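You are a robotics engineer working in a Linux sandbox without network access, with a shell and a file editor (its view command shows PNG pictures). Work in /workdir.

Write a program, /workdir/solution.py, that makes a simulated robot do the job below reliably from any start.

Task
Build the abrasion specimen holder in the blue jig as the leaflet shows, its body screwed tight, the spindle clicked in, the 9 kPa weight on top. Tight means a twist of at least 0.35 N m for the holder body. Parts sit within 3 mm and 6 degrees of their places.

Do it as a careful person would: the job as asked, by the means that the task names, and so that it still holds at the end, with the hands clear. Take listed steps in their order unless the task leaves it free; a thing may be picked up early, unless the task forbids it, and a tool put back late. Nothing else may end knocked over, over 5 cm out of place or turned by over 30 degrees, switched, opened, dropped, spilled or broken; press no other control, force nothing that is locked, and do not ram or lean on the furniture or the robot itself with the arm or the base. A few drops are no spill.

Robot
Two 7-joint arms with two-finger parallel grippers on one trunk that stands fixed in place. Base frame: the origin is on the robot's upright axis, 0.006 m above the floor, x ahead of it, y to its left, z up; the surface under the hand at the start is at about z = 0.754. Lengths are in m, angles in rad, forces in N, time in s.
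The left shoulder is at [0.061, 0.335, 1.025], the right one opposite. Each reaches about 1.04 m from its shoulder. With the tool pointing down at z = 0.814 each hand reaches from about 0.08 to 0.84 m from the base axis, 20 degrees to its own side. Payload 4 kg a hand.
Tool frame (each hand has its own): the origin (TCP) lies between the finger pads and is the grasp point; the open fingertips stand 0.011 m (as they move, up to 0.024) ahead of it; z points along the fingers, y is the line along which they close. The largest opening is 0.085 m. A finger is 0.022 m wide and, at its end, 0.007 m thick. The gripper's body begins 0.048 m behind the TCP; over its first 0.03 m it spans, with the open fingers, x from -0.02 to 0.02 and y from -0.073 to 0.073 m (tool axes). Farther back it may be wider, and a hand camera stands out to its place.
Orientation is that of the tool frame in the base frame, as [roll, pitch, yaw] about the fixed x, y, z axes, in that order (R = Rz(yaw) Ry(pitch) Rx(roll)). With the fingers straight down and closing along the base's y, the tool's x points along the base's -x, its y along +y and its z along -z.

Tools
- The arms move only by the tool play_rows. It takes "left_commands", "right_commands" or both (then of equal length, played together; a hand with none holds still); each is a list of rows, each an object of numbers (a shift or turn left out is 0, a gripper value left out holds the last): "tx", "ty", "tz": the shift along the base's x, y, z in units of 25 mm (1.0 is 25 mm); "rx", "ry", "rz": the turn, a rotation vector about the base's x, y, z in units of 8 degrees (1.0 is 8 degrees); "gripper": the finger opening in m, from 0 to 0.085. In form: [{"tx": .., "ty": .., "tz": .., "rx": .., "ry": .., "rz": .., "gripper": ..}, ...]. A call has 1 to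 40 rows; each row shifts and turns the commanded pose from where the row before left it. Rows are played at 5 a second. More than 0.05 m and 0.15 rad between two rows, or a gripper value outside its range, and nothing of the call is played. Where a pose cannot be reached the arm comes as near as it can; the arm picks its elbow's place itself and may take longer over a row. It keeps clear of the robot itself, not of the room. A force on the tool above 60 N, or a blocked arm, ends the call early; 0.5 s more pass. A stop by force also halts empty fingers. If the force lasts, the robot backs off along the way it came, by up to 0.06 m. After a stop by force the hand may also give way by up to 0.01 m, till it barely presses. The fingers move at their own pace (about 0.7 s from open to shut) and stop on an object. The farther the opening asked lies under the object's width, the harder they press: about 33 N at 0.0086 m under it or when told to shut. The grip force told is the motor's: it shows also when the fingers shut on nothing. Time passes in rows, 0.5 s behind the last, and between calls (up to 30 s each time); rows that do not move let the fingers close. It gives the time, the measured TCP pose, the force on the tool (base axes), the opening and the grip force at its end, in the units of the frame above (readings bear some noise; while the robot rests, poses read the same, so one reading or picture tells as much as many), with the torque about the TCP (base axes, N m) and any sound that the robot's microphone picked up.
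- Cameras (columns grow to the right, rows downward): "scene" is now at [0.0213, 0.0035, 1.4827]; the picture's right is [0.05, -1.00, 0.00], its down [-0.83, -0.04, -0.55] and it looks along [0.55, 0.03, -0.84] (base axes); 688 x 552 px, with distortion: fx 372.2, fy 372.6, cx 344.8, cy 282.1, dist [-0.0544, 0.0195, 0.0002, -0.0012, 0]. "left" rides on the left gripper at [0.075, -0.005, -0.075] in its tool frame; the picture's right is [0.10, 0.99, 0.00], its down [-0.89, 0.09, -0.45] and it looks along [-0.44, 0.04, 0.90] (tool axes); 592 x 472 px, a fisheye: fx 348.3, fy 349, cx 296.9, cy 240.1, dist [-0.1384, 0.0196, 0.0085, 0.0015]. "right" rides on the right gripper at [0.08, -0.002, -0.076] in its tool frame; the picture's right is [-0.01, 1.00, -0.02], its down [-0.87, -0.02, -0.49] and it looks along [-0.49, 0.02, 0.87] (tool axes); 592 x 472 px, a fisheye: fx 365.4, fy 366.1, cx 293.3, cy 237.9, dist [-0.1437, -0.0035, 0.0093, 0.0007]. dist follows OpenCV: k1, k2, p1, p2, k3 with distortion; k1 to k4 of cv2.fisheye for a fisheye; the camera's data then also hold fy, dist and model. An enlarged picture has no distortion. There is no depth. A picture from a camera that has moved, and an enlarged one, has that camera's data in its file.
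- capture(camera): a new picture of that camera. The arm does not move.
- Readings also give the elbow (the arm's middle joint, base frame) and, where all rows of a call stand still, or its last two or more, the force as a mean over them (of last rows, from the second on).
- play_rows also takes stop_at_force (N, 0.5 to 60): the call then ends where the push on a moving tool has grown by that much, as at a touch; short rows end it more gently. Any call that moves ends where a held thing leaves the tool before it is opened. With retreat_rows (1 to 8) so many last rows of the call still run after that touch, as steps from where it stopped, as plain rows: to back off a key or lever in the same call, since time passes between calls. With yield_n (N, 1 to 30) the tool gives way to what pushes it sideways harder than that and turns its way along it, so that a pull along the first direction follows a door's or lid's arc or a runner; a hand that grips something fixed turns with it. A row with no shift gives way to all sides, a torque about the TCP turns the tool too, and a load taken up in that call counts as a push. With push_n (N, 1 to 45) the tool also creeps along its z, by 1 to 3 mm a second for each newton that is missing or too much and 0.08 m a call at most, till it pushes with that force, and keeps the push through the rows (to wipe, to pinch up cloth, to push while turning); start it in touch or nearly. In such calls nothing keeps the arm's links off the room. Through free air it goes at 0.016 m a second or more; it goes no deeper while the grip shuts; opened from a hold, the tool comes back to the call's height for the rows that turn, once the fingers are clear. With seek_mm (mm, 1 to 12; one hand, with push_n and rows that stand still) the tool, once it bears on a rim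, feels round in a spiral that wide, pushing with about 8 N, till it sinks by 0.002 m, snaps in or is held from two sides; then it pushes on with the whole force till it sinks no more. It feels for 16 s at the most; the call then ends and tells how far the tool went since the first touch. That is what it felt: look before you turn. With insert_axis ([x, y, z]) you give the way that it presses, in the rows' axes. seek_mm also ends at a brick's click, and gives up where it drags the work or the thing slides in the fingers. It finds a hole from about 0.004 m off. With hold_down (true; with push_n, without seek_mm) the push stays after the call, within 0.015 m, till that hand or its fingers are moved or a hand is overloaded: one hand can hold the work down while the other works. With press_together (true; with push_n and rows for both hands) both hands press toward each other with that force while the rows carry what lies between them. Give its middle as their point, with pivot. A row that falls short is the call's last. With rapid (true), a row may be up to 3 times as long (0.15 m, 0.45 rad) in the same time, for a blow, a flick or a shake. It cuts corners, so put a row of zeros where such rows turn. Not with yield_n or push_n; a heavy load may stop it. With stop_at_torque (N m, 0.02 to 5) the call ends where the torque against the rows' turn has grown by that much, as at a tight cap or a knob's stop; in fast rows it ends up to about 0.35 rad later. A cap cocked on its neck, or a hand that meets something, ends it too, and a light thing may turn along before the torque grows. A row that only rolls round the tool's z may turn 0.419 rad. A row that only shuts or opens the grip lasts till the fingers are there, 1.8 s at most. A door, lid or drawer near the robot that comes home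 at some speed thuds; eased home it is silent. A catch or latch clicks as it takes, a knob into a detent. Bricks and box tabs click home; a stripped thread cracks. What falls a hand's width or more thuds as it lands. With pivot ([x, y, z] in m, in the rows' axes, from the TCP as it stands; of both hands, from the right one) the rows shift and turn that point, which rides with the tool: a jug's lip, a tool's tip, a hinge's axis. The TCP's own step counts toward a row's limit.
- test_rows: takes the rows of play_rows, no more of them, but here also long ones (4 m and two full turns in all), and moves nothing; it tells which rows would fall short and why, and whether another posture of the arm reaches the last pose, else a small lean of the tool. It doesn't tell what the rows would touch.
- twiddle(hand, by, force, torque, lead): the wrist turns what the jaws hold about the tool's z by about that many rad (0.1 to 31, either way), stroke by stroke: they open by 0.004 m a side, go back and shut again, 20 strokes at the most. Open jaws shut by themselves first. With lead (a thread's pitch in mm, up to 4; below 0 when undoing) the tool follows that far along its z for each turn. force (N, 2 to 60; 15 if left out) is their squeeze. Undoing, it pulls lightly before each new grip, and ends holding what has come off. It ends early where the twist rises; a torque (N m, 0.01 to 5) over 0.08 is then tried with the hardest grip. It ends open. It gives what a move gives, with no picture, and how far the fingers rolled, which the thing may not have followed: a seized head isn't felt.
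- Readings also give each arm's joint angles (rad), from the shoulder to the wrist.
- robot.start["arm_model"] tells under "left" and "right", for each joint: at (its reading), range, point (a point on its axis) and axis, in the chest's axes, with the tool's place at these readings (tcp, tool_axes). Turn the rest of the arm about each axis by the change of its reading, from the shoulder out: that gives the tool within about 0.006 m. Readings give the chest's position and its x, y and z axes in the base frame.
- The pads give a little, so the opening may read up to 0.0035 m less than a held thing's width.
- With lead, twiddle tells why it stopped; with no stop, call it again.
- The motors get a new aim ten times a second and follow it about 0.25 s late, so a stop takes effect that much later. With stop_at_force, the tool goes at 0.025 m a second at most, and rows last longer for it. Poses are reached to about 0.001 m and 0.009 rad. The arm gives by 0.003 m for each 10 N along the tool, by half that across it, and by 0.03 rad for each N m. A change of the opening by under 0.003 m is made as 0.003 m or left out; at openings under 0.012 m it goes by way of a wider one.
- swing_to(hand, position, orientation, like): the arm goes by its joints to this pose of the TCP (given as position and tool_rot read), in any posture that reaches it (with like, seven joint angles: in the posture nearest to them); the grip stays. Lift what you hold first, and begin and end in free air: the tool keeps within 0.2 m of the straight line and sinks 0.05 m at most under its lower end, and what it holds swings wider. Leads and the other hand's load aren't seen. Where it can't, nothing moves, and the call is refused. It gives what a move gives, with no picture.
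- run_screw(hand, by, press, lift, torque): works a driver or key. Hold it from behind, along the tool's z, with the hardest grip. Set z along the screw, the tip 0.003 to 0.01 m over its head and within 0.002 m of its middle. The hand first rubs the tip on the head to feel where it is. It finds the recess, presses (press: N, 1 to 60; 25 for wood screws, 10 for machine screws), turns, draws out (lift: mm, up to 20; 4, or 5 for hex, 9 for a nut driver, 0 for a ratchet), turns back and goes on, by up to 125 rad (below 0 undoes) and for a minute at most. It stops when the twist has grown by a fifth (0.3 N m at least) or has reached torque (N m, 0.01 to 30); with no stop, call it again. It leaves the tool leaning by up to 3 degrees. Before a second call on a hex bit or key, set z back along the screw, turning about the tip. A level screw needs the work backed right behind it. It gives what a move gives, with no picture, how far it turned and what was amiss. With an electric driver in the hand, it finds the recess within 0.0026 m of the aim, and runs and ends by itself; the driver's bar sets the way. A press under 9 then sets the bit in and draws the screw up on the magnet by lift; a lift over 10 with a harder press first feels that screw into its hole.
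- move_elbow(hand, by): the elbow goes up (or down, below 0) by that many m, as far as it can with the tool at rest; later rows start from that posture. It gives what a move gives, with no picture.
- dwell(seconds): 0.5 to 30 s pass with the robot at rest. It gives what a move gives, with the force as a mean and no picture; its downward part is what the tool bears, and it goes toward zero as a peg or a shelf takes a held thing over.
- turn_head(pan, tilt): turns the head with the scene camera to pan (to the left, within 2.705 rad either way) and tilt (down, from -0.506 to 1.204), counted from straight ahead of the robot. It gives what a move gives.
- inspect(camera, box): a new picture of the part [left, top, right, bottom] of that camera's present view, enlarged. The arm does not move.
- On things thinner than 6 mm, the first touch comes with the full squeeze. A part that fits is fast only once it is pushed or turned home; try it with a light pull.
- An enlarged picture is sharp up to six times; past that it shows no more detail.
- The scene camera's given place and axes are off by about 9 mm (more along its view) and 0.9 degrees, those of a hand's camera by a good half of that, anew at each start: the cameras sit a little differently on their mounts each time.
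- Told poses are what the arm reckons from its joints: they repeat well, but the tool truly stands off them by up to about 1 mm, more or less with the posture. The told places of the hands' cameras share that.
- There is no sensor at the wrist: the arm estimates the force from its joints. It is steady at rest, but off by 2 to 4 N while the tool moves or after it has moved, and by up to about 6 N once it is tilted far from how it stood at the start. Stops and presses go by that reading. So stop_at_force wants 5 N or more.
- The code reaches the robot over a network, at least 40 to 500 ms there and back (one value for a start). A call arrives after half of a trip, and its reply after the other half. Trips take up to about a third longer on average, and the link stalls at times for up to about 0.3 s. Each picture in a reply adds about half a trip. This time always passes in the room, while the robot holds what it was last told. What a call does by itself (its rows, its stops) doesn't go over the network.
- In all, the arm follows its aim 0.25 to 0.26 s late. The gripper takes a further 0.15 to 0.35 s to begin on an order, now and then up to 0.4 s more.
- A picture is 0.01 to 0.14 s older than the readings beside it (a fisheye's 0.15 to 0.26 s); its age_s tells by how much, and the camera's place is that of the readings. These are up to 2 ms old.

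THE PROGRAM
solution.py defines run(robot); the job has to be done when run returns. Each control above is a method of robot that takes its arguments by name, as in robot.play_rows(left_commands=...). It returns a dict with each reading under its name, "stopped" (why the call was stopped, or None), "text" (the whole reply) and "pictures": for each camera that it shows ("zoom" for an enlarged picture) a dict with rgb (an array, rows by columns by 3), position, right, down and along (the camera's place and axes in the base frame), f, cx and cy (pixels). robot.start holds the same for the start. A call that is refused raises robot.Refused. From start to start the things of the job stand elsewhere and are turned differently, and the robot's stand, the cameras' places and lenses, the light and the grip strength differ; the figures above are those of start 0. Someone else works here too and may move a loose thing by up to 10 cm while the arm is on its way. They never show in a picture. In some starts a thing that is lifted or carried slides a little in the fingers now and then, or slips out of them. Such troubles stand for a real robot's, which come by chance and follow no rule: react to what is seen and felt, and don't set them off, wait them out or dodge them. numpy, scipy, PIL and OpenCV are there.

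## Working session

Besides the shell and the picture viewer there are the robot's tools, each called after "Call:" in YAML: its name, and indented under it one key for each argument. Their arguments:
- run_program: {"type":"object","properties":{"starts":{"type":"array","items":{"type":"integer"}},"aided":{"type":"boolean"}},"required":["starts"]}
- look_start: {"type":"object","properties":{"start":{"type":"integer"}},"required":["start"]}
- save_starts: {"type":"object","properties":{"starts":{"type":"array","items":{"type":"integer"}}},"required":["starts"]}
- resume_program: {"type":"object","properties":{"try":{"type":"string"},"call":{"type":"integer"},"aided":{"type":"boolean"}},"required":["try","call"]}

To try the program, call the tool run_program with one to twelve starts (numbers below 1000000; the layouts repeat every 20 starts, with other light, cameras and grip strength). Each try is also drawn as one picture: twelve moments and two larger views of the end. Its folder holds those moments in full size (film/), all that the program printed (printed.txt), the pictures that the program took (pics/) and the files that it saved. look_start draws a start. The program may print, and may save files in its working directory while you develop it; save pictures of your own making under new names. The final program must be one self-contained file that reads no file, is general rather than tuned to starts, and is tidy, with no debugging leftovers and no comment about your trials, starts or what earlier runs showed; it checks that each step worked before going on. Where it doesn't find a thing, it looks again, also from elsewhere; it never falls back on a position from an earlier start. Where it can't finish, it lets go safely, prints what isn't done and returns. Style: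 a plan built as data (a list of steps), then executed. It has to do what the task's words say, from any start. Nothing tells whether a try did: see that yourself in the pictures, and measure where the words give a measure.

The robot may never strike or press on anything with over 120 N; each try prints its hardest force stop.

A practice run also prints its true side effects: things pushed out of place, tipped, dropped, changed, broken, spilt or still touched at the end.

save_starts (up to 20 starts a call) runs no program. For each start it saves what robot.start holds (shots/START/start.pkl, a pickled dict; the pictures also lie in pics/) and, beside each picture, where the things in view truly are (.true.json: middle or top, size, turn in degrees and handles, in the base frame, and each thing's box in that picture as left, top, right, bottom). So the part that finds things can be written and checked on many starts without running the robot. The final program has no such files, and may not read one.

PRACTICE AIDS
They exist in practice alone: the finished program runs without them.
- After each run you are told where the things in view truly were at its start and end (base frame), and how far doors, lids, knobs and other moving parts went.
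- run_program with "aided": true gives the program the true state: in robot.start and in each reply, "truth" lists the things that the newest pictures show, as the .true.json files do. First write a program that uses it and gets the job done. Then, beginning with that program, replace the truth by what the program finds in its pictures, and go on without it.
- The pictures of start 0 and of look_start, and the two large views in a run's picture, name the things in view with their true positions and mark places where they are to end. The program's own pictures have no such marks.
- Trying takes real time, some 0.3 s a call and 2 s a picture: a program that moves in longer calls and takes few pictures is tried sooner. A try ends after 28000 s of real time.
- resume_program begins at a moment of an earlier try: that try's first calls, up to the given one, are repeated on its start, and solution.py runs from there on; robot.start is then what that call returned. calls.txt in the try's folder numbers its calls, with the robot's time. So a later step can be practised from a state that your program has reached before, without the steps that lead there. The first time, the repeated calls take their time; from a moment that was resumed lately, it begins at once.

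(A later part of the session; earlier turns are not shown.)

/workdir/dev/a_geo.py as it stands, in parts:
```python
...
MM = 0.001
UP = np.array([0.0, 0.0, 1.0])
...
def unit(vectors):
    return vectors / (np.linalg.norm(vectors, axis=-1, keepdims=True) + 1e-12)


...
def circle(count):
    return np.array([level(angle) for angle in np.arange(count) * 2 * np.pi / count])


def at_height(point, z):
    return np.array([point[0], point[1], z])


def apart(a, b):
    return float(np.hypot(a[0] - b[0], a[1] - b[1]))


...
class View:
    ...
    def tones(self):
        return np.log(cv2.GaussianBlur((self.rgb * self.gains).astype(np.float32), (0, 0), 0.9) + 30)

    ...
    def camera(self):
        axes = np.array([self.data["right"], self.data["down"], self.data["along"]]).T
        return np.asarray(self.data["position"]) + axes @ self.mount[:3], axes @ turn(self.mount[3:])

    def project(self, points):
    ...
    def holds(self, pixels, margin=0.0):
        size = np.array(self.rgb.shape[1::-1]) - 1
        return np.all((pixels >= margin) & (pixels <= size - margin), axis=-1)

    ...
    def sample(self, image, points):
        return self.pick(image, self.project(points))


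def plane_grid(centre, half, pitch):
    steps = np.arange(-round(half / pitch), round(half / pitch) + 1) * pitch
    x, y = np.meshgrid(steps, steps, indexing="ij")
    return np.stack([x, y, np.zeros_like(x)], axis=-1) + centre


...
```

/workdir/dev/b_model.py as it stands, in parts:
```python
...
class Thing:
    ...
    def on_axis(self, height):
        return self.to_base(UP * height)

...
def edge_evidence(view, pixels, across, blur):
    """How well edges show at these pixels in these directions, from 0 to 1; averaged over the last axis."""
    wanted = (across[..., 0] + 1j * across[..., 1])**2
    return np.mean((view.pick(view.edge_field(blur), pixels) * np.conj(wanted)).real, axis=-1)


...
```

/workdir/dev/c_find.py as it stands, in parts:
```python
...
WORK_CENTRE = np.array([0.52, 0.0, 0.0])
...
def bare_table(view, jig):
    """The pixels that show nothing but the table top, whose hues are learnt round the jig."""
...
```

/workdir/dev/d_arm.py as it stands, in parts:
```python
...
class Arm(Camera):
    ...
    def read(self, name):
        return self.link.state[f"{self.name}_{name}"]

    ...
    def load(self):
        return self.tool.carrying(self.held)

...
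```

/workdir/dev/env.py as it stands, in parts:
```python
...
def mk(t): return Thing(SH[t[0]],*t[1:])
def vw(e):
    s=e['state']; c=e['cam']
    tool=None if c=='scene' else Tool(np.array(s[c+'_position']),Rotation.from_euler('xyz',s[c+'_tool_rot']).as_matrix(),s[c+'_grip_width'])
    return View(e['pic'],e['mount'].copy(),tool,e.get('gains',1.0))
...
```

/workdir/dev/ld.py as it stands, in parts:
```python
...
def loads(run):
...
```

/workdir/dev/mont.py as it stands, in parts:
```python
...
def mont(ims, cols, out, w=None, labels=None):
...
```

View /workdir/tmp/a.png

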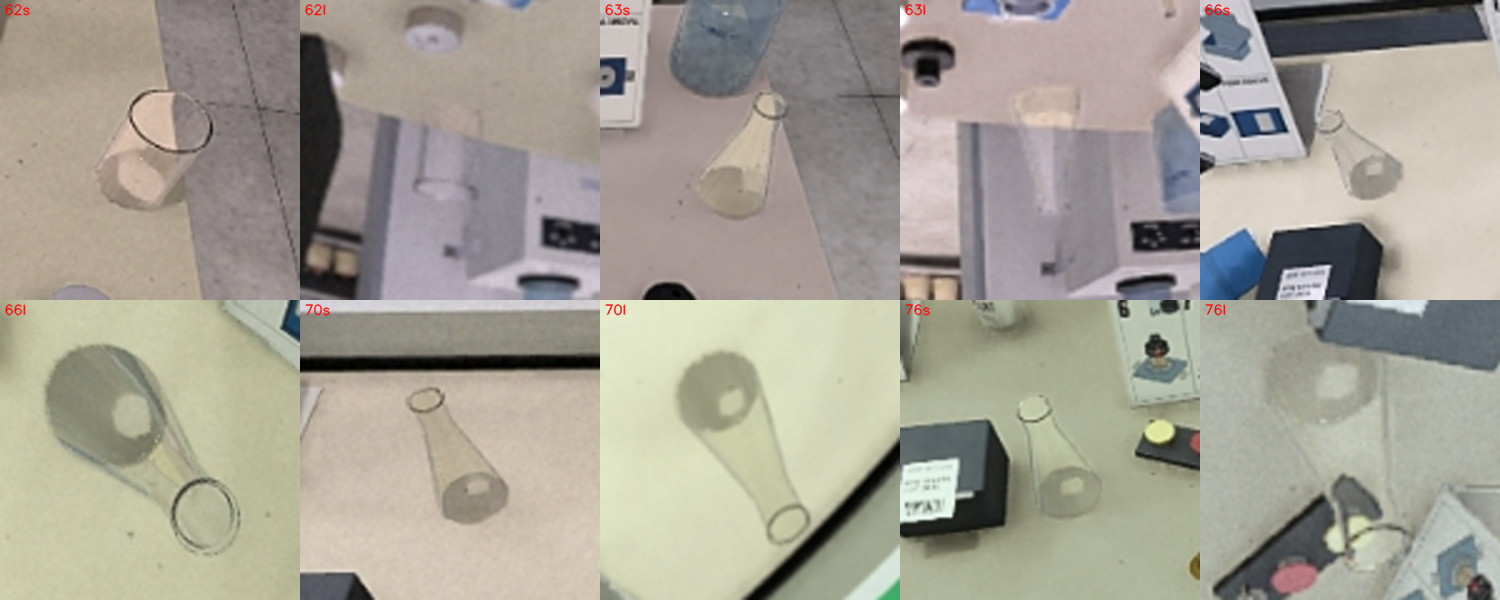

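```bash
cd /workdir && cat > tmp/gl2.py <<'EOF'
exec(open('/workdir/dev/env.py').read())
import pickle
D=pickle.load(open('/workdir/tmp/gl.pkl','rb'))
def glass(view,jig):
    around = np.vstack([jig.foot + radius * circle(48) for radius in (0.08, 0.11, 0.14)])
    table = np.median(view.sample(view.hues, around), axis=0)
    odd = np.any((view.hues < table - [0.07, 0.07, 0.6]) | (view.hues > table + [0.07, 0.12, 0.25]), axis=-1)
    solid=ndimage.binary_dilation(ndimage.binary_opening(odd,iterations=2),iterations=6)
    light = view.tones.mean(axis=-1)
    detail = abs(light - cv2.GaussianBlur(light, (0, 0), 2.0))
    faint=(detail > max(3.5 * np.median(detail[~odd]), 0.004))&~solid
    lab,n=ndimage.label(ndimage.binary_dilation(faint,iterations=2),np.ones((3,3)))
    return solid,faint,lab,np.median(detail[~odd])
ims=[];L=[]
for run,S,E,T in D:
    if run[-2:] not in sys.argv[1:]: continue
    v=vw(E[0]); v.gains=1.0; jig=mk(S['jig']); solid,faint,lab,m=glass(v,jig)
    im=v.rgb[...,::-1].copy(); b=bare_table(v,jig); im[b]=im[b]*[.8,1,.8]; im[solid]=im[solid]*0.4; im[faint]=[0,0,255]
    ims.append(im[90:400,40:650]); L.append(run[-2:]+' %.4f'%m)
mont(ims,3,'/workdir/tmp/a.png',600,L)
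EOF
python tmp/gl2.py 62 63 66 70 76 47 51 55 46
```

```text
(no output)
```

View /workdir/tmp/a.png

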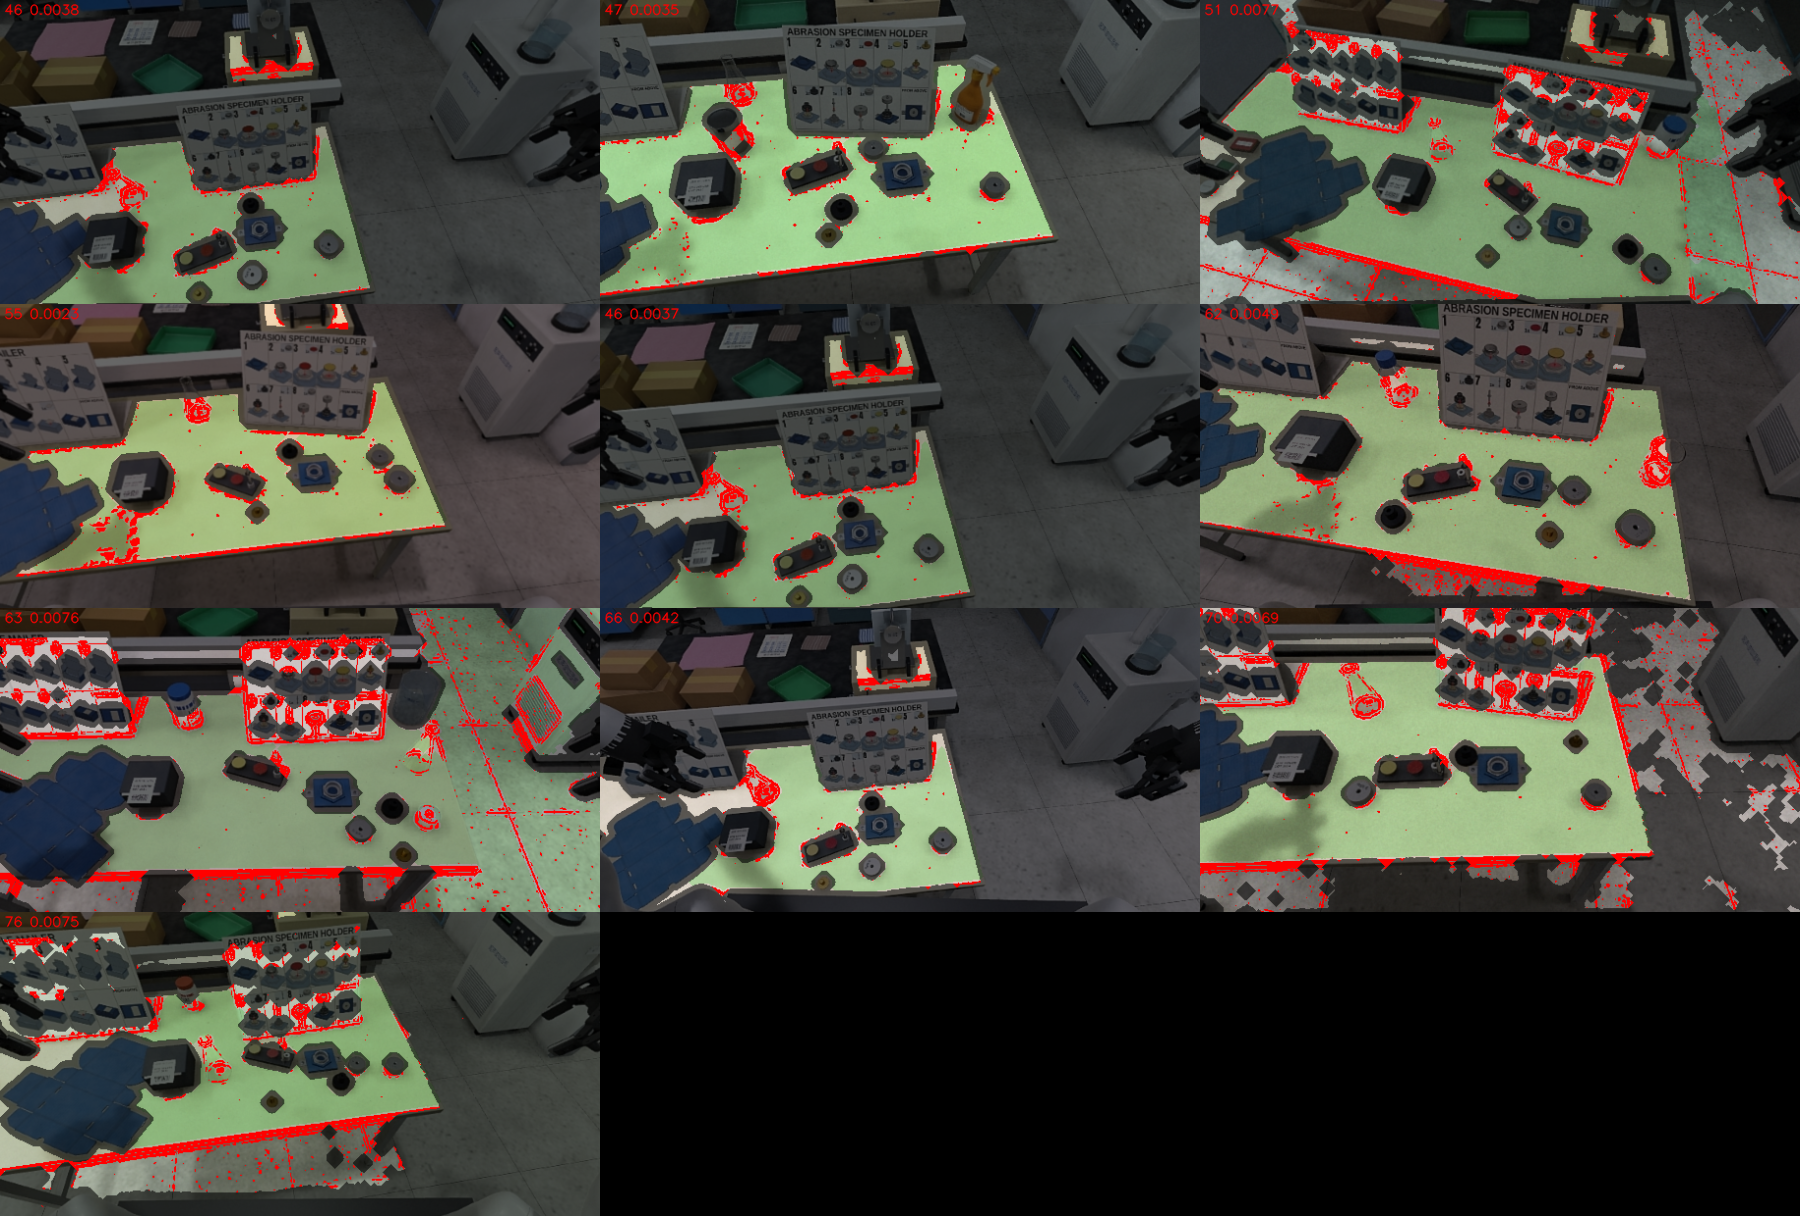

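```bash
cd /workdir; cat dev/b_model.py; python - <<'EOF'
import pickle
for run,S,E,T in pickle.load(open('/workdir/tmp/gl.pkl','rb')):
    for g in ('conical flask','lab beaker'):
        if g in T: print(run,g,T[g]['size'],T[g]['centre'],'%.2f %.2f'%S['jig'][3:5])
EOF
```

```text
# ---------------------------------------------------------------- shapes (nominal sizes in mm)

@dataclass(frozen=True)
class Slab:
    """A round or many-sided layer of a part, with an optional bore and chamfers at its top."""
    outer: float
    low: float
    high: float
    inner: float = 0.0
    bevel: float = 0.0
    lead_in: float = 0.0
    sides: int = 0
    bore_sides: int = 0
    aspect: float = 1.0

    def spread(self, x, y, sides):
        if not sides:
            return np.hypot(x, y)
        angles = np.arange(sides // 2) * 2 * np.pi / sides
        return np.max([abs(x * np.cos(a) + y / self.aspect * np.sin(a)) for a in angles], axis=0)

    def contains(self, points):
        x, y, z = np.moveaxis(points, -1, 0)
        depth = self.high - z
        inside = (z > self.low) & (depth > 0)
        inside &= self.spread(x, y, self.sides) < self.outer - 0.15 - np.maximum(self.bevel - depth, 0)
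        if self.inner:
            inside &= self.spread(x, y, self.bore_sides) > self.inner + 0.15 + np.maximum(self.lead_in - depth, 0)
        return inside

    def loops(self):
        outer = {(self.outer, self.low), (self.outer, self.high - self.bevel), (self.outer - self.bevel, self.high)}
        inner = {(self.inner, self.high - self.lead_in), (self.inner + self.lead_in, self.high)}
        has_rim = self.inner and self.sides == self.bore_sides
        return ([(*loop, self.sides) for loop in sorted(outer)]
                + [(*loop, self.bore_sides) for loop in sorted(inner) if has_rim])

    def loop_points(self, radius, z, sides):
        if not sides:
            outward = circle(int(24 + 2 * radius))
            return radius * outward + z * UP, np.cross(UP, outward)
        outward = np.repeat(circle(sides), 16, axis=0)
        along = np.cross(UP, outward)
        shares = np.tile(np.linspace(-0.9, 0.9, 16), sides)[:, None] * np.tan(np.pi / sides)
        return radius * (outward + shares * along) * [1, self.aspect, 1] + z * UP, along

    def edges(self, eye):
        """Points and directions along the rims, and along the flanks as they show from the eye."""
        edges = [self.loop_points(*loop) for loop in self.loops()]
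        distance = np.hypot(eye[0], eye[1])
        if not self.sides and self.high - self.low > 5 and distance > 1.2 * self.outer:
            heights = np.arange(self.low + 1, self.high - self.bevel - 0.5, 1.5)[:, None] * UP
            for side in (-1, 1):
                flank = self.outer * level(bearing(eye) + side * np.arccos(self.outer / distance))
                edges.append((flank + heights, np.tile(UP, (len(heights), 1))))
        return edges


@dataclass(frozen=True)
class Shape:
    """A part's name, the bounds of its hues (see View.hues), the match that proves it, and its layers."""
    name: str
    colour: tuple
    proof: float
    slabs: tuple

    @property
    def height(self):
        return max(slab.high for slab in self.slabs)

    @property
    def radius(self):
        return max(slab.outer / (np.cos(np.pi / slab.sides) if slab.sides else 1) for slab in self.slabs)

    @cached_property
    def rims(self):
        return np.vstack([slab.loop_points(slab.outer, z, slab.sides)[0]
                          for slab in self.slabs for z in (slab.low, slab.high)])


BLUE = ((-1.4, -0.04), (-1.0, 0.05), (3.5, 5.7))
RED = ((0.28, 1.4), (-0.5, 0.5), (3.55, 5.5))
YELLOW = ((-0.15, 0.28), (0.1, 1.0), (3.9, np.inf))
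DEEP_YELLOW = ((-0.15, 0.28), (0.25, 1.0), (3.8, 5.7))
BRASS = ((0.0, 0.45), (0.28, 1.4), (3.8, np.inf))
BLACK = ((-0.15, 0.15), (-0.22, 0.2), (3.3, 4.7))
STEEL = ((-0.17, 0.15), (-0.2, 0.22), (4.3, np.inf))
CHROME = ((-0.2, 0.2), (-0.2, 0.22), (3.9, np.inf))

JIG = Shape("jig", BLUE, 0.5, (
    Slab(49.3, -9, 0, sides=4, aspect=0.898), Slab(33, 0, 6.3, inner=25.5, lead_in=2, sides=6, bore_sides=6)))
RING = Shape("clamp ring", STEEL, 0.55, (
    Slab(25, 0, 7, inner=19.7, sides=6), Slab(19.7, 0, 2.8, inner=14.1), Slab(22.7, 7, 17.4, inner=19.7, lead_in=1.5)))
CLOTH = Shape("cloth specimen", RED, 0.55, (Slab(19, 0, 1.5),))
FOAM = Shape("foam disc", YELLOW, 0.68, (Slab(19, 0, 3),))
INSERT = Shape("brass insert", BRASS, 0.6, (Slab(18.5, 0, 3.3), Slab(7, 3.3, 25.6, bevel=1.3)))
BODY = Shape("holder body", BLACK, 0.52, (Slab(27.9, 0, 14.8), Slab(12.5, 14.8, 39, inner=4.3, lead_in=1.2)))
SPINDLE = Shape("spindle", CHROME, 0.5, (
    Slab(4, 0.7, 12.9), Slab(7.5, 12.9, 16.9, bevel=0.5), Slab(4, 16.9, 64.9), Slab(9, 64.9, 69, bevel=0.5),
    Slab(4, 69, 101, bevel=1.5)))
WEIGHT = Shape("9 kPa weight", STEEL, 0.56, (Slab(27.8, 0, 21, inner=4.5, lead_in=1.5),))
THICK_WEIGHT = Shape("12 kPa weight", STEEL, 0.56, (Slab(27.8, 0, 30, inner=4.5, lead_in=1.5),))


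@dataclass(frozen=True, eq=False)
class Thing:
    """A shape at a place: the middle of its foot, its axes, and its scale in width and in height."""
    shape: Shape
    foot: np.ndarray
    axes: np.ndarray
    wide: float
    tall: float
    match: float = 0.0

    @property
    def scale(self):
        return MM * np.array([self.wide, self.wide, self.tall])

    @property
    def radius(self):
        return self.shape.radius * self.wide * MM

    @property
    def margin(self):
        return self.match - self.shape.proof

    @property
    def proven(self):
        return self.margin > 0

    @property
    def tilt(self):
        return float(np.arccos(np.clip(self.axes[2, 2], -1, 1)))

    @property
    def fallen(self):
        return self.tilt > 1.0

    @property
    def yaw(self):
        return bearing(self.axes[:, 0])

    @property
    def middle(self):
        return self.on_axis(self.shape.height / 2)

    @property
    def top(self):
        return self.on_axis(self.shape.height)

    def on_axis(self, height):
        return self.to_base(UP * height)

    def to_base(self, points):
        return self.foot + (points * self.scale) @ self.axes.T

    def to_own(self, points):
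        return (points - self.foot) @ self.axes / self.scale

    def contains(self, points):
        own = self.to_own(points)
        inside = (own[..., 2] < self.shape.height) & (abs(own[..., 0]) < self.shape.radius)
        own = own[inside]
        inside[inside] = np.any([slab.contains(own) for slab in self.shape.slabs], axis=0)
        return inside

    def changed(self, by):
        """Shifted (three numbers), turned (three) and rescaled (two)."""
        return replace(self, foot=self.foot + by[:3], axes=turn(by[3:6]) @ self.axes,
                       wide=self.wide + by[6], tall=self.tall + by[7])

    def shifted(self, by):
        return replace(self, foot=self.foot + by)

    def raised(self, by):
        return self.shifted(UP * by)

    def turned(self, by, about):
        return replace(self, foot=about + turn(by) @ (self.foot - about), axes=turn(by) @ self.axes)

    def resting(self, z):
        return self.raised(z - self.hull()[:, 2].min())

    def righted(self):
        return self.turned(turn_between(np.eye(3), upright(self.axes[:, 2])), self.middle)

    def tipped(self, tilts):
        """The thing tipped about its middle by each of the tilts, to all sides."""
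        reach = max(self.shape.radius, self.shape.height)
        return [self.turned(side * tilt, self.middle)
                for tilt in tilts for side in circle(int(4 + 0.4 * reach * min(tilt, 1.6)))]

    def hull(self):
        return self.to_base(self.shape.rims)

    def shows_colour(self, view, shifts=0.0):
        """Whether enough of the top faces of its layers has the shape's colour."""
        skin = [circle(5) * (2 * slab.outer + slab.inner) / 3 + UP * slab.high for slab in self.shape.slabs]
        return view.sample(view.mask(self.shape.colour), self.to_base(np.vstack(skin)) + shifts).mean(axis=-1) > 0.35

    def seen_edges(self, view, hiders=()):
        """Evenly spread edge points in sight (own frame), their pixels, and the directions across them there."""
        eye = view.camera()[0]
        edges = [edge for slab in self.shape.slabs for edge in slab.edges(self.to_own(eye))]
        own, along = (np.vstack(column) for column in zip(*edges))
        points = self.to_base(own)
        pixels = view.project(points)
        seen = np.flatnonzero(view.holds(pixels, 4) & in_sight(view, points, (self, *hiders)))
        cells = np.rint(pixels[seen] / (1.5 * MM * view.pixels_per_metre(self.middle))) @ [1, 1j]
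        seen = seen[np.sort(np.unique(cells, return_index=True)[1])]
        across = unit(view.project(self.to_base(own + 0.1 * along)) - pixels)[:, ::-1] * [1, -1]
        return own[seen], pixels[seen], across[seen]


SIGHT_STEPS = np.r_[np.arange(0.5, 10, 0.7), np.arange(10, 130, 2.5)] * MM


def in_sight(view, points, hiders):
    """Which points are hidden neither by the hiders nor by the fingers of the hand that looks."""
    sight = points[:, None] + unit(view.camera()[0] - points)[:, None] * SIGHT_STEPS[:, None]
    return ~np.any([body.contains(sight) for body in (*hiders, view.tool) if body], axis=(0, 2))


# ---------------------------------------------------------------- fitting shapes to pictures

VIEW_SLACK = 0.25       # mm by which a single view may be off
DICE = np.random.default_rng(0)


def nearest_edges(view, pixels, across, reach):
    """For each pixel, the offset across to the likeliest edge in the picture, and how distinct that is."""
    steps = np.arange(-np.ceil(reach) - 2, np.ceil(reach) + 3)
    beside = np.linspace(-3, 3, 5)[:, None] * (across[:, ::-1] * [-1, 1])[:, None, None]
    grid = (pixels[:, None, None] + steps[:, None, None] * across[:, None, None] + beside).astype(np.float32)
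    strips = cv2.remap(view.tones, grid.reshape(len(pixels), -1, 2), None, cv2.INTER_LINEAR,
                       borderMode=cv2.BORDER_REPLICATE)
    profile = strips.reshape(*grid.shape[:3], 3).mean(axis=2)
    slope = np.linalg.norm(profile[:, 2:] - profile[:, :-2], axis=-1) / 2
    before, here, after = slope[:, :-2], slope[:, 1:-1], slope[:, 2:]
    distinct = ((here >= before) & (here > after)) * here**2 / (here**2 + view.grain**2)
    best = np.arange(len(pixels)), np.argmax(distinct * here**0.25 * np.exp(-(steps[2:-2] / reach)**2), axis=1)
    bend = np.minimum(before[best] - 2 * here[best] + after[best], -1e-9)
    return steps[2:-2][best[1]] + np.clip(0.5 * (before[best] - after[best]) / bend, -1, 1), distinct[best]


def fit(guess, views, leeway, hiders=(), reaches=(2.5, 1.6, 1.0, 0.7, 0.5, 0.4), mount_leeway=np.zeros(6)):
    """Fit a thing to the edges in the views.

    The columns of leeway are the changes (see Thing.changed) that count as one standard deviation.
    With mount_leeway, the camera mount that the views share is corrected too, in place.
    """
    own_count = leeway.shape[1]
    shared = own_count + 6
    mount = views[0].mount
    first_mount = mount.copy()
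    state = np.zeros(shared + 2 * len(views))
    thing, match = guess, 0.0
    for reach in reaches:
        slopes, misses, weights = [], [], []
        for index, view in enumerate(views):
            own, pixels, across = thing.seen_edges(view, hiders)
            if len(own) < 10:
                return replace(guess, match=0.0)
            gain = view.pixels_per_metre(thing.middle) * MM
            slack = slice(shared + 2 * index, shared + 2 * index + 2)
            offsets, distinct = nearest_edges(view, pixels + state[slack] * VIEW_SLACK * gain, across,
                                              max(reach * gain, 1.5))
            moved = [view.project(thing.changed(0.01 * change).to_base(own)) for change in leeway.T]
            moved += [View(view.data, view.mount + 0.01 * change).project(thing.to_base(own))
                      for change in np.diag(mount_leeway)]
            slope = np.zeros((len(own), len(state)))
            slope[:, :shared] = np.sum((np.array(moved) - pixels) * across, axis=-1).T / (0.01 * gain)
            slope[:, slack] = across * VIEW_SLACK
            slopes.append(slope)
            misses.append(offsets / gain)
            weights.append(distinct)
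        slope, miss, distinct = np.vstack(slopes), np.concatenate(misses), np.concatenate(weights)
        step = np.zeros(len(state))
        for _ in range(4):
            weight = distinct / (1 + ((miss - slope @ step) / (0.35 * reach))**2) / max(reach, 0.5)**2
            step = np.linalg.solve(slope.T * weight @ slope + np.eye(len(state)), slope.T @ (weight * miss) - state)
        state += step
        thing = guess.changed(leeway @ state[:own_count])
        mount[:] = first_mount + mount_leeway * state[own_count:shared]
        match = float(np.mean(distinct * np.exp(-((miss - slope @ step) / (0.8 * reach))**2)))
    return replace(thing, match=match)


def leeway(aside=0.0, up=0.0, tilt=0.0, yaw=0.0, wide=0.0, tall=0.0):
    return np.diag([aside * MM, aside * MM, up * MM, tilt, tilt, yaw, wide, tall])


def edge_evidence(view, pixels, across, blur):
    """How well edges show at these pixels in these directions, from 0 to 1; averaged over the last axis."""
    wanted = (across[..., 0] + 1j * across[..., 1])**2
    return np.mean((view.pick(view.edge_field(blur), pixels) * np.conj(wanted)).real, axis=-1)


def slide(guess, view, reach, hiders=(), yaws=(0.0,), pitch=0.8 * MM):
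    """The guess, shifted level (and turned by one of the yaws) to where its colour and edges show best."""
    blur = max(1, round(0.5 * pitch * view.pixels_per_metre(guess.middle)))
    tries = [replace(guess, match=0.0)]
    for yaw in yaws:
        thing = replace(guess, axes=guess.axes @ turn(UP * yaw))
        own, _, across = thing.seen_edges(view, hiders)
        shifts = plane_grid(np.zeros(3), reach, pitch).reshape(-1, 3)
        shifts = shifts[thing.shows_colour(view, shifts[:, None])]
        if len(own) < 10 or not len(shifts):
            continue
        for count in (25, 200):
            some = np.linspace(0, len(own) - 1, count).astype(int)
            scores = edge_evidence(view, view.project(thing.to_base(own[some]) + shifts[:, None]), across[some], blur)
            shifts = shifts[np.argsort(-scores)[:100]]
        tries.append(replace(thing, foot=thing.foot + shifts[0], match=float(scores.max())))
    return best(tries)


def hunt(guess, views, leeway, hiders=(), count=1500):
    """The guess, shifted and turned to where its edges show best, by ever closer trials round the best so far."""
    edges = [guess.seen_edges(view, hiders) for view in views]
    if min(len(own) for own, _, _ in edges) < 10:
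        return replace(guess, match=0.0)
    leaders = np.zeros((30, 6))
    for spread, blur in ((1.0, 1.2), (0.5, 1.2), (0.3, 0.8), (0.15, 0.5), (0.07, 0.5)):
        trials = DICE.choice(leaders, count) + spread * DICE.normal(size=(count, 6)) @ leeway[:6, :6]
        scores = np.zeros(count)
        for view, (own, _, across) in zip(views, edges):
            some = np.linspace(0, len(own) - 1, 90).astype(int)
            points = np.einsum("nij,kj->nki", turn(trials[:, 3:]), guess.to_base(own[some]) - guess.middle)
            scores += edge_evidence(view, view.project(guess.middle + trials[:, None, :3] + points), across[some],
                                    max(1, round(blur * MM * view.pixels_per_metre(guess.middle)))) / len(views)
        leaders = trials[np.argsort(-scores)[:30]]
    thing = guess.turned(leaders[0, 3:], guess.middle)
    return replace(thing, foot=thing.foot + leaders[0, :3], match=float(scores.max()))


def best(things):
    return max(things, key=lambda thing: thing.match)


030_start46 conical flask [0.077, 0.077, 0.134] [0.528, 0.51, 0.717] 0.94 0.92
030_start47 conical flask [0.078, 0.078, 0.135] [0.884, 0.45, 0.745] 0.98 0.93
030_start51 conical flask [0.081, 0.081, 0.141] [0.67, 0.15, 0.733] 0.90 0.90
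030_start55 conical flask [0.081, 0.081, 0.14] [0.842, 0.372, 0.787] 0.95 0.90
031_start42 lab beaker [0.079, 0.076, 0.101] [0.47, -0.375, 0.876] 1.00 1.06
031_start46 conical flask [0.077, 0.077, 0.134] [0.528, 0.51, 0.717] 0.94 0.93
043_start62 lab beaker [0.079, 0.076, 0.101] [0.47, -0.375, 0.876] 1.00 1.06
043_start63 conical flask [0.081, 0.081, 0.141] [0.671, -0.357, 0.765] 1.04 0.97
043_start66 conical flask [0.077, 0.077, 0.134] [0.528, 0.51, 0.717] 0.94 0.93
043_start70 conical flask [0.08, 0.08, 0.14] [0.746, 0.418, 0.83] 1.04 0.96
043_start76 conical flask [0.088, 0.088, 0.152] [0.563, 0.263, 0.843] 1.00 1.11
```

```bash
cd /workdir && sed -n '1,/^def bare_table/p' dev/c_find.py
```

```text
# ---------------------------------------------------------------- finding things

WORK_CENTRE = np.array([0.52, 0.0, 0.0])
MOUNT_LEEWAY = np.array([4 * MM] * 3 + [0.008] * 3)


def blue_outlines(view):
    blue = view.mask(BLUE) & (view.hues[..., 0] + view.hues[..., 1] < -0.22)
    outlines = cv2.findContours(blue.astype(np.uint8), cv2.RETR_EXTERNAL, cv2.CHAIN_APPROX_NONE)[0]
    return [outline[:, 0] for outline in outlines if cv2.contourArea(outline) > 150]


def plate_of(view, outline, z):
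    """The jig that an outline at this height would be, and how unlike the jig's plate the outline is."""
    flat = view.on_plane(outline, z)[:, :2].astype(np.float32)
    centre, sides, angle = cv2.minAreaRect(flat)
    short, long = np.sort(sides) + 1e-6
    unlike = abs(np.log(long / 0.1)) + abs(np.log(short / 0.09)) + 2 * (1 - cv2.contourArea(flat) / (long * short))
    yaw = np.radians(angle) + (np.pi / 2 if sides[1] > sides[0] else 0)
    return Thing(JIG, at_height(centre, z), turn(UP * yaw), 1.0, 1.0), unlike


def spot_jig(views):
    """Rough places for the jig, likeliest first: blue patches that two views agree to be such a plate."""
    found = []
    for pair in itertools.combinations(views, 2):
        for outlines in itertools.product(*map(blue_outlines, pair)):
            rays = [unit(view.rays(outline).mean(axis=0)) for view, outline in zip(pair, outlines)]
            point, miss = crossing([view.camera()[0] for view in pair], rays)
            if miss < 0.035 and 0.45 < point[2] < 1.0:
                plates = sorted((plate_of(*seen, point[2]) for seen in zip(pair, outlines)), key=lambda p: p[1])
                found.append((plates[0][1] + plates[1][1] + 10 * miss, plates[0][0]))
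    return [jig for unlike, jig in sorted(found, key=lambda f: f[0]) if unlike < 2.0]


def jig_in(view, rough):
    """The jig as a single view shows it, near a rough place."""
    yaws = [quarter + off for quarter in (0, np.pi / 2) for off in (-0.1, 0, 0.1)]
    tries = [slide(replace(rough, wide=rough.wide * size), view, 0.035, yaws=yaws, pitch=2 * MM)
             for size in (0.88, 0.94, 1.0, 1.06, 1.12)]
    return fit(best(tries), [view], leeway(aside=3, yaw=0.05, wide=0.03), reaches=(4, 2.5, 1.6, 1.0, 0.7))


def jig_from(views, rough):
    """The jig at the place where the lines of sight of several views cross."""
    seen = [(view.camera()[0], jig_in(view, rough)) for view in views]
    seen = sorted((pair for pair in seen if pair[1].match > 0.4), key=lambda pair: -pair[1].match)
    if len(seen) < 2:
        return replace(rough, match=0.0)
    foot, _ = crossing([eye for eye, _ in seen], [unit(jig.foot - eye) for eye, jig in seen])
    eye, jig = seen[0]
    return replace(jig, foot=foot, wide=jig.wide * np.linalg.norm(foot - eye) / np.linalg.norm(jig.foot - eye))


def align(view, jig):
    """Correct a camera's mount so that it sees the jig where the jig is."""
    seen = jig_in(view, jig)
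    if seen.match > 0.35:
        view.mount[:3] += (jig.foot - seen.foot) @ view.camera()[1]
        fit(jig, [view], leeway(), reaches=(4, 2.5, 1.6, 1.0, 0.7), mount_leeway=2 * MOUNT_LEEWAY)


def white_balance(view, jig):
    """The gains that make the steel tabs on either side of the jig grey."""
    tabs = jig.to_base(np.array(list(itertools.product((-66, -60, -54, 54, 60, 66), (-8, 8), (-8,)))))
    steel = view.sample(view.rgb, tabs) + 1.0
    return np.clip(np.median(steel.mean(axis=1, keepdims=True) / steel, axis=0), 0.85, 1.18)


def candidates(pose, views, spots):
    """Where round the spots a thing in this pose might be, with how well it shows there."""
    found = []
    for spot in spots:
        guess = pose.shifted(at_height(spot - pose.middle, 0))
        view = min(views, key=lambda v: abs(v.project(guess.middle) / v.rgb.shape[1::-1] - 0.5).max())
        found.append(slide(guess, view, 0.05, pitch=1.5 * MM))
    return found


def fresh_detail(before, now):
    """The pixels that show something which an earlier picture from the same place did not."""
    change = now.tones - before.tones
    change = np.linalg.norm(change - cv2.GaussianBlur(change, (0, 0), 6), axis=-1)
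    fresh = (change > max(0.08, 5 * np.median(change))) & (abs(now.edge_field(1)) > 0.5)
    return ndimage.binary_dilation(cv2.blur(fresh.astype(np.float32), (3, 3)) > 0.5, iterations=3)


def distinct_ones(guesses):
    """The guesses, best first, without those that lie where a better one does."""
    guesses = sorted(guesses, key=lambda guess: -guess.match)[:200]
    return [guess for index, guess in enumerate(guesses)
            if all(apart(guess.middle, better.middle) > 0.012 for better in guesses[:index])]


def open_yaws(thing):
    """The turns about its own axis that are worth trying for a roughly known thing."""
    return np.arange(6) * np.pi / 18 if thing.shape.slabs[0].sides else (0.0,)


def recognise(guess, view, reach, hiders, sizes=0.015):
    """The guess, fitted to a single view at its own height."""
    room = leeway(aside=2, tilt=0.1 * (guess.tilt > 0.08), yaw=0.1, wide=sizes, tall=0.05 + sizes)
    return fit(slide(guess, view, reach, hiders, open_yaws(guess)), [view], room, hiders, reaches=(2.5, 1.6, 1.0, 0.7))


def triangulate(things, views):
    """The last of the things, moved to where the lines of sight to all of them cross; and by how much they miss."""
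    eyes = [view.camera()[0] for view in views]
    middle, miss = crossing(eyes, [unit(thing.middle - eye) for thing, eye in zip(things, eyes)])
    return things[-1].shifted(middle - things[-1].middle), miss


def locate(guess, views, hiders):
    """The thing near the guess, at whatever height and tilt two views from different places agree on."""
    seen = [best(slide(guess.raised(rise), view, 0.03, hiders, open_yaws(guess), 1.2 * MM)
                 for rise in np.linspace(-0.024, 0.024, 7)) for view in views]
    thing, miss = triangulate(seen, views)
    room = leeway(aside=3, up=3, tilt=0.06, yaw=0.1, wide=0.01, tall=0.04)
    found = fit(thing if miss < 6 * MM else guess, views, room, hiders)
    for size in (2.0, 1.0, 2.0, 0.5) if found.margin < 0.1 or found.tilt > 0.08 else ():
        starts = (guess, replace(found, wide=guess.wide, tall=guess.tall))
        found = best([found] + [fit(hunt(start, views, size * room, hiders), views, room, hiders,
                                    reaches=(1.6, 1.0, 0.7, 0.5, 0.4)) for start in starts])
    return found


# ---------------------------------------------------------------- what stands in the way

def bare_table(view, jig):
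```

```bash
cd /workdir && sed -n '/def grain/,$p' dev/a_geo.py; cat > tmp/gl3.py <<'EOF'
exec(open('/workdir/dev/env.py').read())
import pickle
D=pickle.load(open('/workdir/tmp/gl.pkl','rb'))
PROFILES={'conical flask':((39,3),(14,100),(15,140)),'lab beaker':((36,2),(38,100))}
def score(view,prof,spots):
    eye=view.camera()[0]; prof=np.array(prof)*MM
    aside=unit(np.cross(UP,spots-eye))[:,None]
    zs=np.linspace(0.1,0.9,10)*prof[-1,1]; rs=np.interp(zs,prof[:,1],prof[:,0])
    lines=[r*circle(14)+UP*z+0*aside for r,z in prof[[0,-1]]]+[side*rs[:,None]*aside+zs[:,None]*UP for side in (-1,1)]
    sc=[]
    for line in lines:
        px=view.project(spots[:,None]+line); across=unit(np.gradient(px,axis=1))[...,::-1]*[1,-1]
        sc.append(edge_evidence(view,px,across,1))
    return np.array(sc)
for run,S,E,T in D:
    t0=time.time(); v=vw(E[0]); v.gains=1.0; jig=mk(S['jig']); table=jig.on_axis(-10)[2]
    around = np.vstack([jig.foot + radius * circle(48) for radius in (0.08, 0.11, 0.14)])
    tb = np.median(v.sample(v.hues, around), axis=0)
    odd = np.any((v.hues < tb - [0.12, 0.15, 0.6]) | (v.hues > tb + [0.12, 0.15, 0.25]), axis=-1)
    spots=plane_grid(at_height(WORK_CENTRE,table),0.6,0.004).reshape(-1,3)
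    spots=spots[v.sample(~odd,spots[:,None]+0.025*circle(6)).all(axis=1)]
    out=[]
    for g,prof in PROFILES.items():
        sc=np.max([np.sqrt(np.maximum(score(v,np.array(prof)*k,spots),0)).mean(axis=0)**2 for k in (0.92,0.96,1,1.04,1.08,1.12)],axis=0)
        near=np.linalg.norm(spots[:,:2]-T[g]['centre'][:2],axis=1)<0.03 if g in T else np.zeros(len(spots),bool)
        f=np.argmax(sc*~near); nm=min(T,key=lambda n:apart(np.array(T[n]['centre']),spots[f]) if 'centre' in T[n] else 9)
        out.append('%s true %s false %.2f %s %s'%(g[-5:],'%.2f'%sc[near].max() if near.any() else '-   ',sc[f],np.round(spots[f,:2],2),nm[-8:] if apart(np.array(T[nm]['centre']),spots[f])<0.06 else ''))
    print(run[-2:],' | '.join(out),'%.0fs'%(time.time()-t0))
EOF
python tmp/gl3.py
```

```text
    def grain(self):
        return max(2.0 * float(np.median(np.linalg.norm(np.gradient(self.tones, axis=0), axis=-1))), 0.008)

    def edge_field(self, blur):
        """Per pixel a complex number: its size tells how distinct an edge is, its angle twice the edge's normal."""
        if blur not in self.edge_fields:
            down, right = np.gradient(cv2.GaussianBlur(self.tones, (0, 0), blur * 0.8), axis=(0, 1))
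            doubled = np.sum((right + 1j * down)**2, axis=-1)
            self.edge_fields[blur] = doubled / (abs(doubled) + (1.5 * self.grain)**2 / blur)
        return self.edge_fields[blur]

    def camera(self):
        axes = np.array([self.data["right"], self.data["down"], self.data["along"]]).T
        return np.asarray(self.data["position"]) + axes @ self.mount[:3], axes @ turn(self.mount[3:])

    def project(self, points):
        eye, axes = self.camera()
        x, y, z = np.moveaxis((np.asarray(points) - eye) @ axes, -1, 0)
        k = self.data.get("dist")
        if self.data.get("model") == "fisheye":
            r = np.hypot(x, y) + 1e-12
            t = np.minimum(np.arctan2(r, z), 1.35)
            gain = t * (1 + k[0] * t**2 + k[1] * t**4 + k[2] * t**6 + k[3] * t**8) / r
            a, b = x * gain, y * gain
        else:
            a, b = x / np.maximum(z, 1e-3), y / np.maximum(z, 1e-3)
            if k is not None:
                r2 = a * a + b * b
                gain = 1 + k[0] * r2 + k[1] * r2**2 + k[4] * r2**3
                a, b = (a * gain + 2 * k[2] * a * b + k[3] * (r2 + 2 * a * a),
                        b * gain + k[2] * (r2 + 2 * b * b) + 2 * k[3] * a * b)
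        return np.stack([self.data["f"] * a + self.data["cx"],
                         self.data.get("fy", self.data["f"]) * b + self.data["cy"]], axis=-1)

    def rays(self, pixels):
        d = self.data
        lens = np.array([[d["f"], 0, d["cx"]], [0, d.get("fy", d["f"]), d["cy"]], [0, 0, 1]], float)
        pixels = np.asarray(pixels, float).reshape(-1, 1, 2)
        undo = cv2.fisheye.undistortPoints if d.get("model") == "fisheye" else cv2.undistortPoints
        flat = undo(pixels, lens, np.asarray(d.get("dist", np.zeros(4)), float)).reshape(-1, 2)
        return unit(np.c_[flat, np.ones(len(flat))] @ self.camera()[1].T)

    def on_plane(self, pixels, z):
        eye, rays = self.camera()[0], self.rays(pixels)
        return eye + rays * ((z - eye[2]) / np.minimum(rays[:, 2:], -1e-3))

    def pixels_per_metre(self, point):
        eye, axes = self.camera()
        return self.data["f"] / max((point - eye) @ axes[:, 2], 0.02)

    def holds(self, pixels, margin=0.0):
        size = np.array(self.rgb.shape[1::-1]) - 1
        return np.all((pixels >= margin) & (pixels <= size - margin), axis=-1)

    def pick(self, image, pixels):
        """The values of a picture-sized array at the pixels; zero outside it."""
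        inside = self.holds(pixels)
        index = np.rint(pixels * inside[..., None]).astype(int)
        values = image[index[..., 1], index[..., 0]]
        values[~inside] = 0
        return values

    def sample(self, image, points):
        return self.pick(image, self.project(points))


def plane_grid(centre, half, pitch):
    steps = np.arange(-round(half / pitch), round(half / pitch) + 1) * pitch
    x, y = np.meshgrid(steps, steps, indexing="ij")
    return np.stack([x, y, np.zeros_like(x)], axis=-1) + centre


def crossing(eyes, rays):
    """The point nearest to several rays, and its largest distance from them."""
    across = [np.eye(3) - np.outer(ray, ray) for ray in rays]
    point = np.linalg.lstsq(sum(across), sum(a @ e for a, e in zip(across, eyes)), rcond=None)[0]
    return point, max(np.linalg.norm(a @ (point - e)) for a, e in zip(across, eyes))


45 flask true -    false 0.35 [ 0.02 -0.51]  | eaker true -    false 0.61 [0.9  0.21] wash pot 4s
46 flask true 0.48 false 0.43 [ 0.77 -0.12]  | eaker true -    false 0.49 [ 0.05 -0.34]  4s
47 flask true 0.47 false 0.42 [ 0.31 -0.16]  | eaker true -    false 0.67 [0.7  0.44] wash pot 3s
48 flask true -    false 0.40 [ 0.44 -0.43] b bottle | eaker true -    false 0.52 [ 0.44 -0.44] b bottle 3s
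49 flask true -    false 0.37 [ 0.72 -0.17]  | eaker true -    false 0.59 [0.79 0.15] wash pot 4s
51 flask true 0.37 false 0.36 [0.31 0.5 ]  | eaker true -    false 0.61 [ 0.68 -0.59] gent jar 4s
53 flask true -    false 0.36 [ 0.19 -0.17]  | eaker true -    false 0.60 [ 0.06 -0.29]  4s
55 flask true 0.42 false 0.37 [ 0.29 -0.16]  | eaker true -    false 0.39 [ 0.76 -0.17]  2s
40 flask true -    false 0.38 [ 0.27 -0.21]  | eaker true -    false 0.43 [ 0.77 -0.09]  3s
42 flask true -    false 0.45 [0.78 0.36] b bottle | eaker true 0.54 false 0.64 [0.06 0.29]  4s
44 flask true -    false 0.30 [0.88 0.05]  | eaker true -    false 0.47 [ 0.06 -0.3 ]  3s
46 flask true 0.49 false 0.42 [ 0.77 -0.12]  | eaker true -    false 0.49 [ 0.06 -0.35]  4s
53 flask true -    false 0.35 [ 0.19 -0.17]  | eaker true -    false 0.63 [ 0.06 -0.29]  4s
59 flask true -    false 0.38 [0.9  0.24]  | eaker true -    false 0.62 [ 0.57 -0.26] wash pot 4s
61 flask true -    false 0.30 [ 0.68 -0.36]  | eaker true -    false 0.47 [0.66 0.12] gent jar 3s
62 flask true -    false 0.42 [0.23 0.49]  | eaker true 0.46 false 0.61 [ 0.06 -0.29]  4s
63 flask true 0.45 false 0.42 [ 0.28 -0.18]  | eaker true -    false 0.65 [0.85 0.36] gent jar 4s
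66 flask true 0.58 false 0.40 [ 0.76 -0.12]  | eaker true -    false 0.50 [ 0.05 -0.35]  4s
70 flask true 0.59 false 0.35 [0.78 0.44] al flask | eaker true -    false 0.50 [0.5  0.11]  4s
72 flask true -    false 0.34 [ 1.03 -0.12]  | eaker true -    false 0.51 [ 0.05 -0.33]  3s
74 flask true -    false 0.34 [0.45 0.6 ]  | eaker true -    false 0.44 [ 0.07 -0.34]  3s
76 flask true 0.46 false 0.37 [0.78 0.09]  | eaker true -    false 0.55 [ 0.06 -0.31]  4s
77 flask true -    false 0.35 [0.18 0.51]  | eaker true -    false 0.54 [0.05 0.34]  4s
79 flask true -    false 0.34 [ 1.04 -0.38]  | eaker true -    false 0.69 [ 0.57 -0.26] wash pot 4s
```

```bash
cd /workdir && cat > tmp/gl4.py <<'EOF'
exec(open('/workdir/dev/env.py').read())
import pickle
D=pickle.load(open('/workdir/tmp/gl.pkl','rb'))
ims=[];lab=[]
for run,S,E,T in D:
    for g in ('conical flask','lab beaker'):
        if g not in T or run[-2:] not in ('76','70','51','63','62','55'): continue
        c=np.array(T[g]['centre']); jig=mk(S['jig']); table=jig.on_axis(-10)[2]
        V=[vw(e) for e in loads(run) if e.get('kind')=='zoom' and e['cam']=='scene' and e['n']>30]
        V=[v for v in V if v.holds(v.project(np.array([c+UP*0.06,c-UP*0.06]))).all()]
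        if not V: continue
        v=V[0]; aside=unit(np.cross(UP,c-v.camera()[0])); k=T[g]['size'][2]/(0.14 if 'flask' in g else 0.1)
        zz,yy=np.meshgrid(np.arange(170,-50,-0.5),np.arange(-60,60,0.5),indexing='ij')
        P=at_height(c,table)+(zz[...,None]*UP+yy[...,None]*aside)*MM*k
        im=cv2.remap(v.rgb[...,::-1].copy(),v.project(P).astype(np.float32),None,1)
        for z in range(0,160,20): im[2*(170-z),:12]=[0,0,255]
        for y in range(-40,50,10): im[-10:,2*(y+60)]=[0,0,255]; im[:10,2*(y+60)]=[0,0,255]
        ims.append(im); lab.append(run[-2:])
mont(ims,6,'/workdir/tmp/a.png',240,lab)
EOF
python tmp/gl4.py
```

```text
(no output)
```

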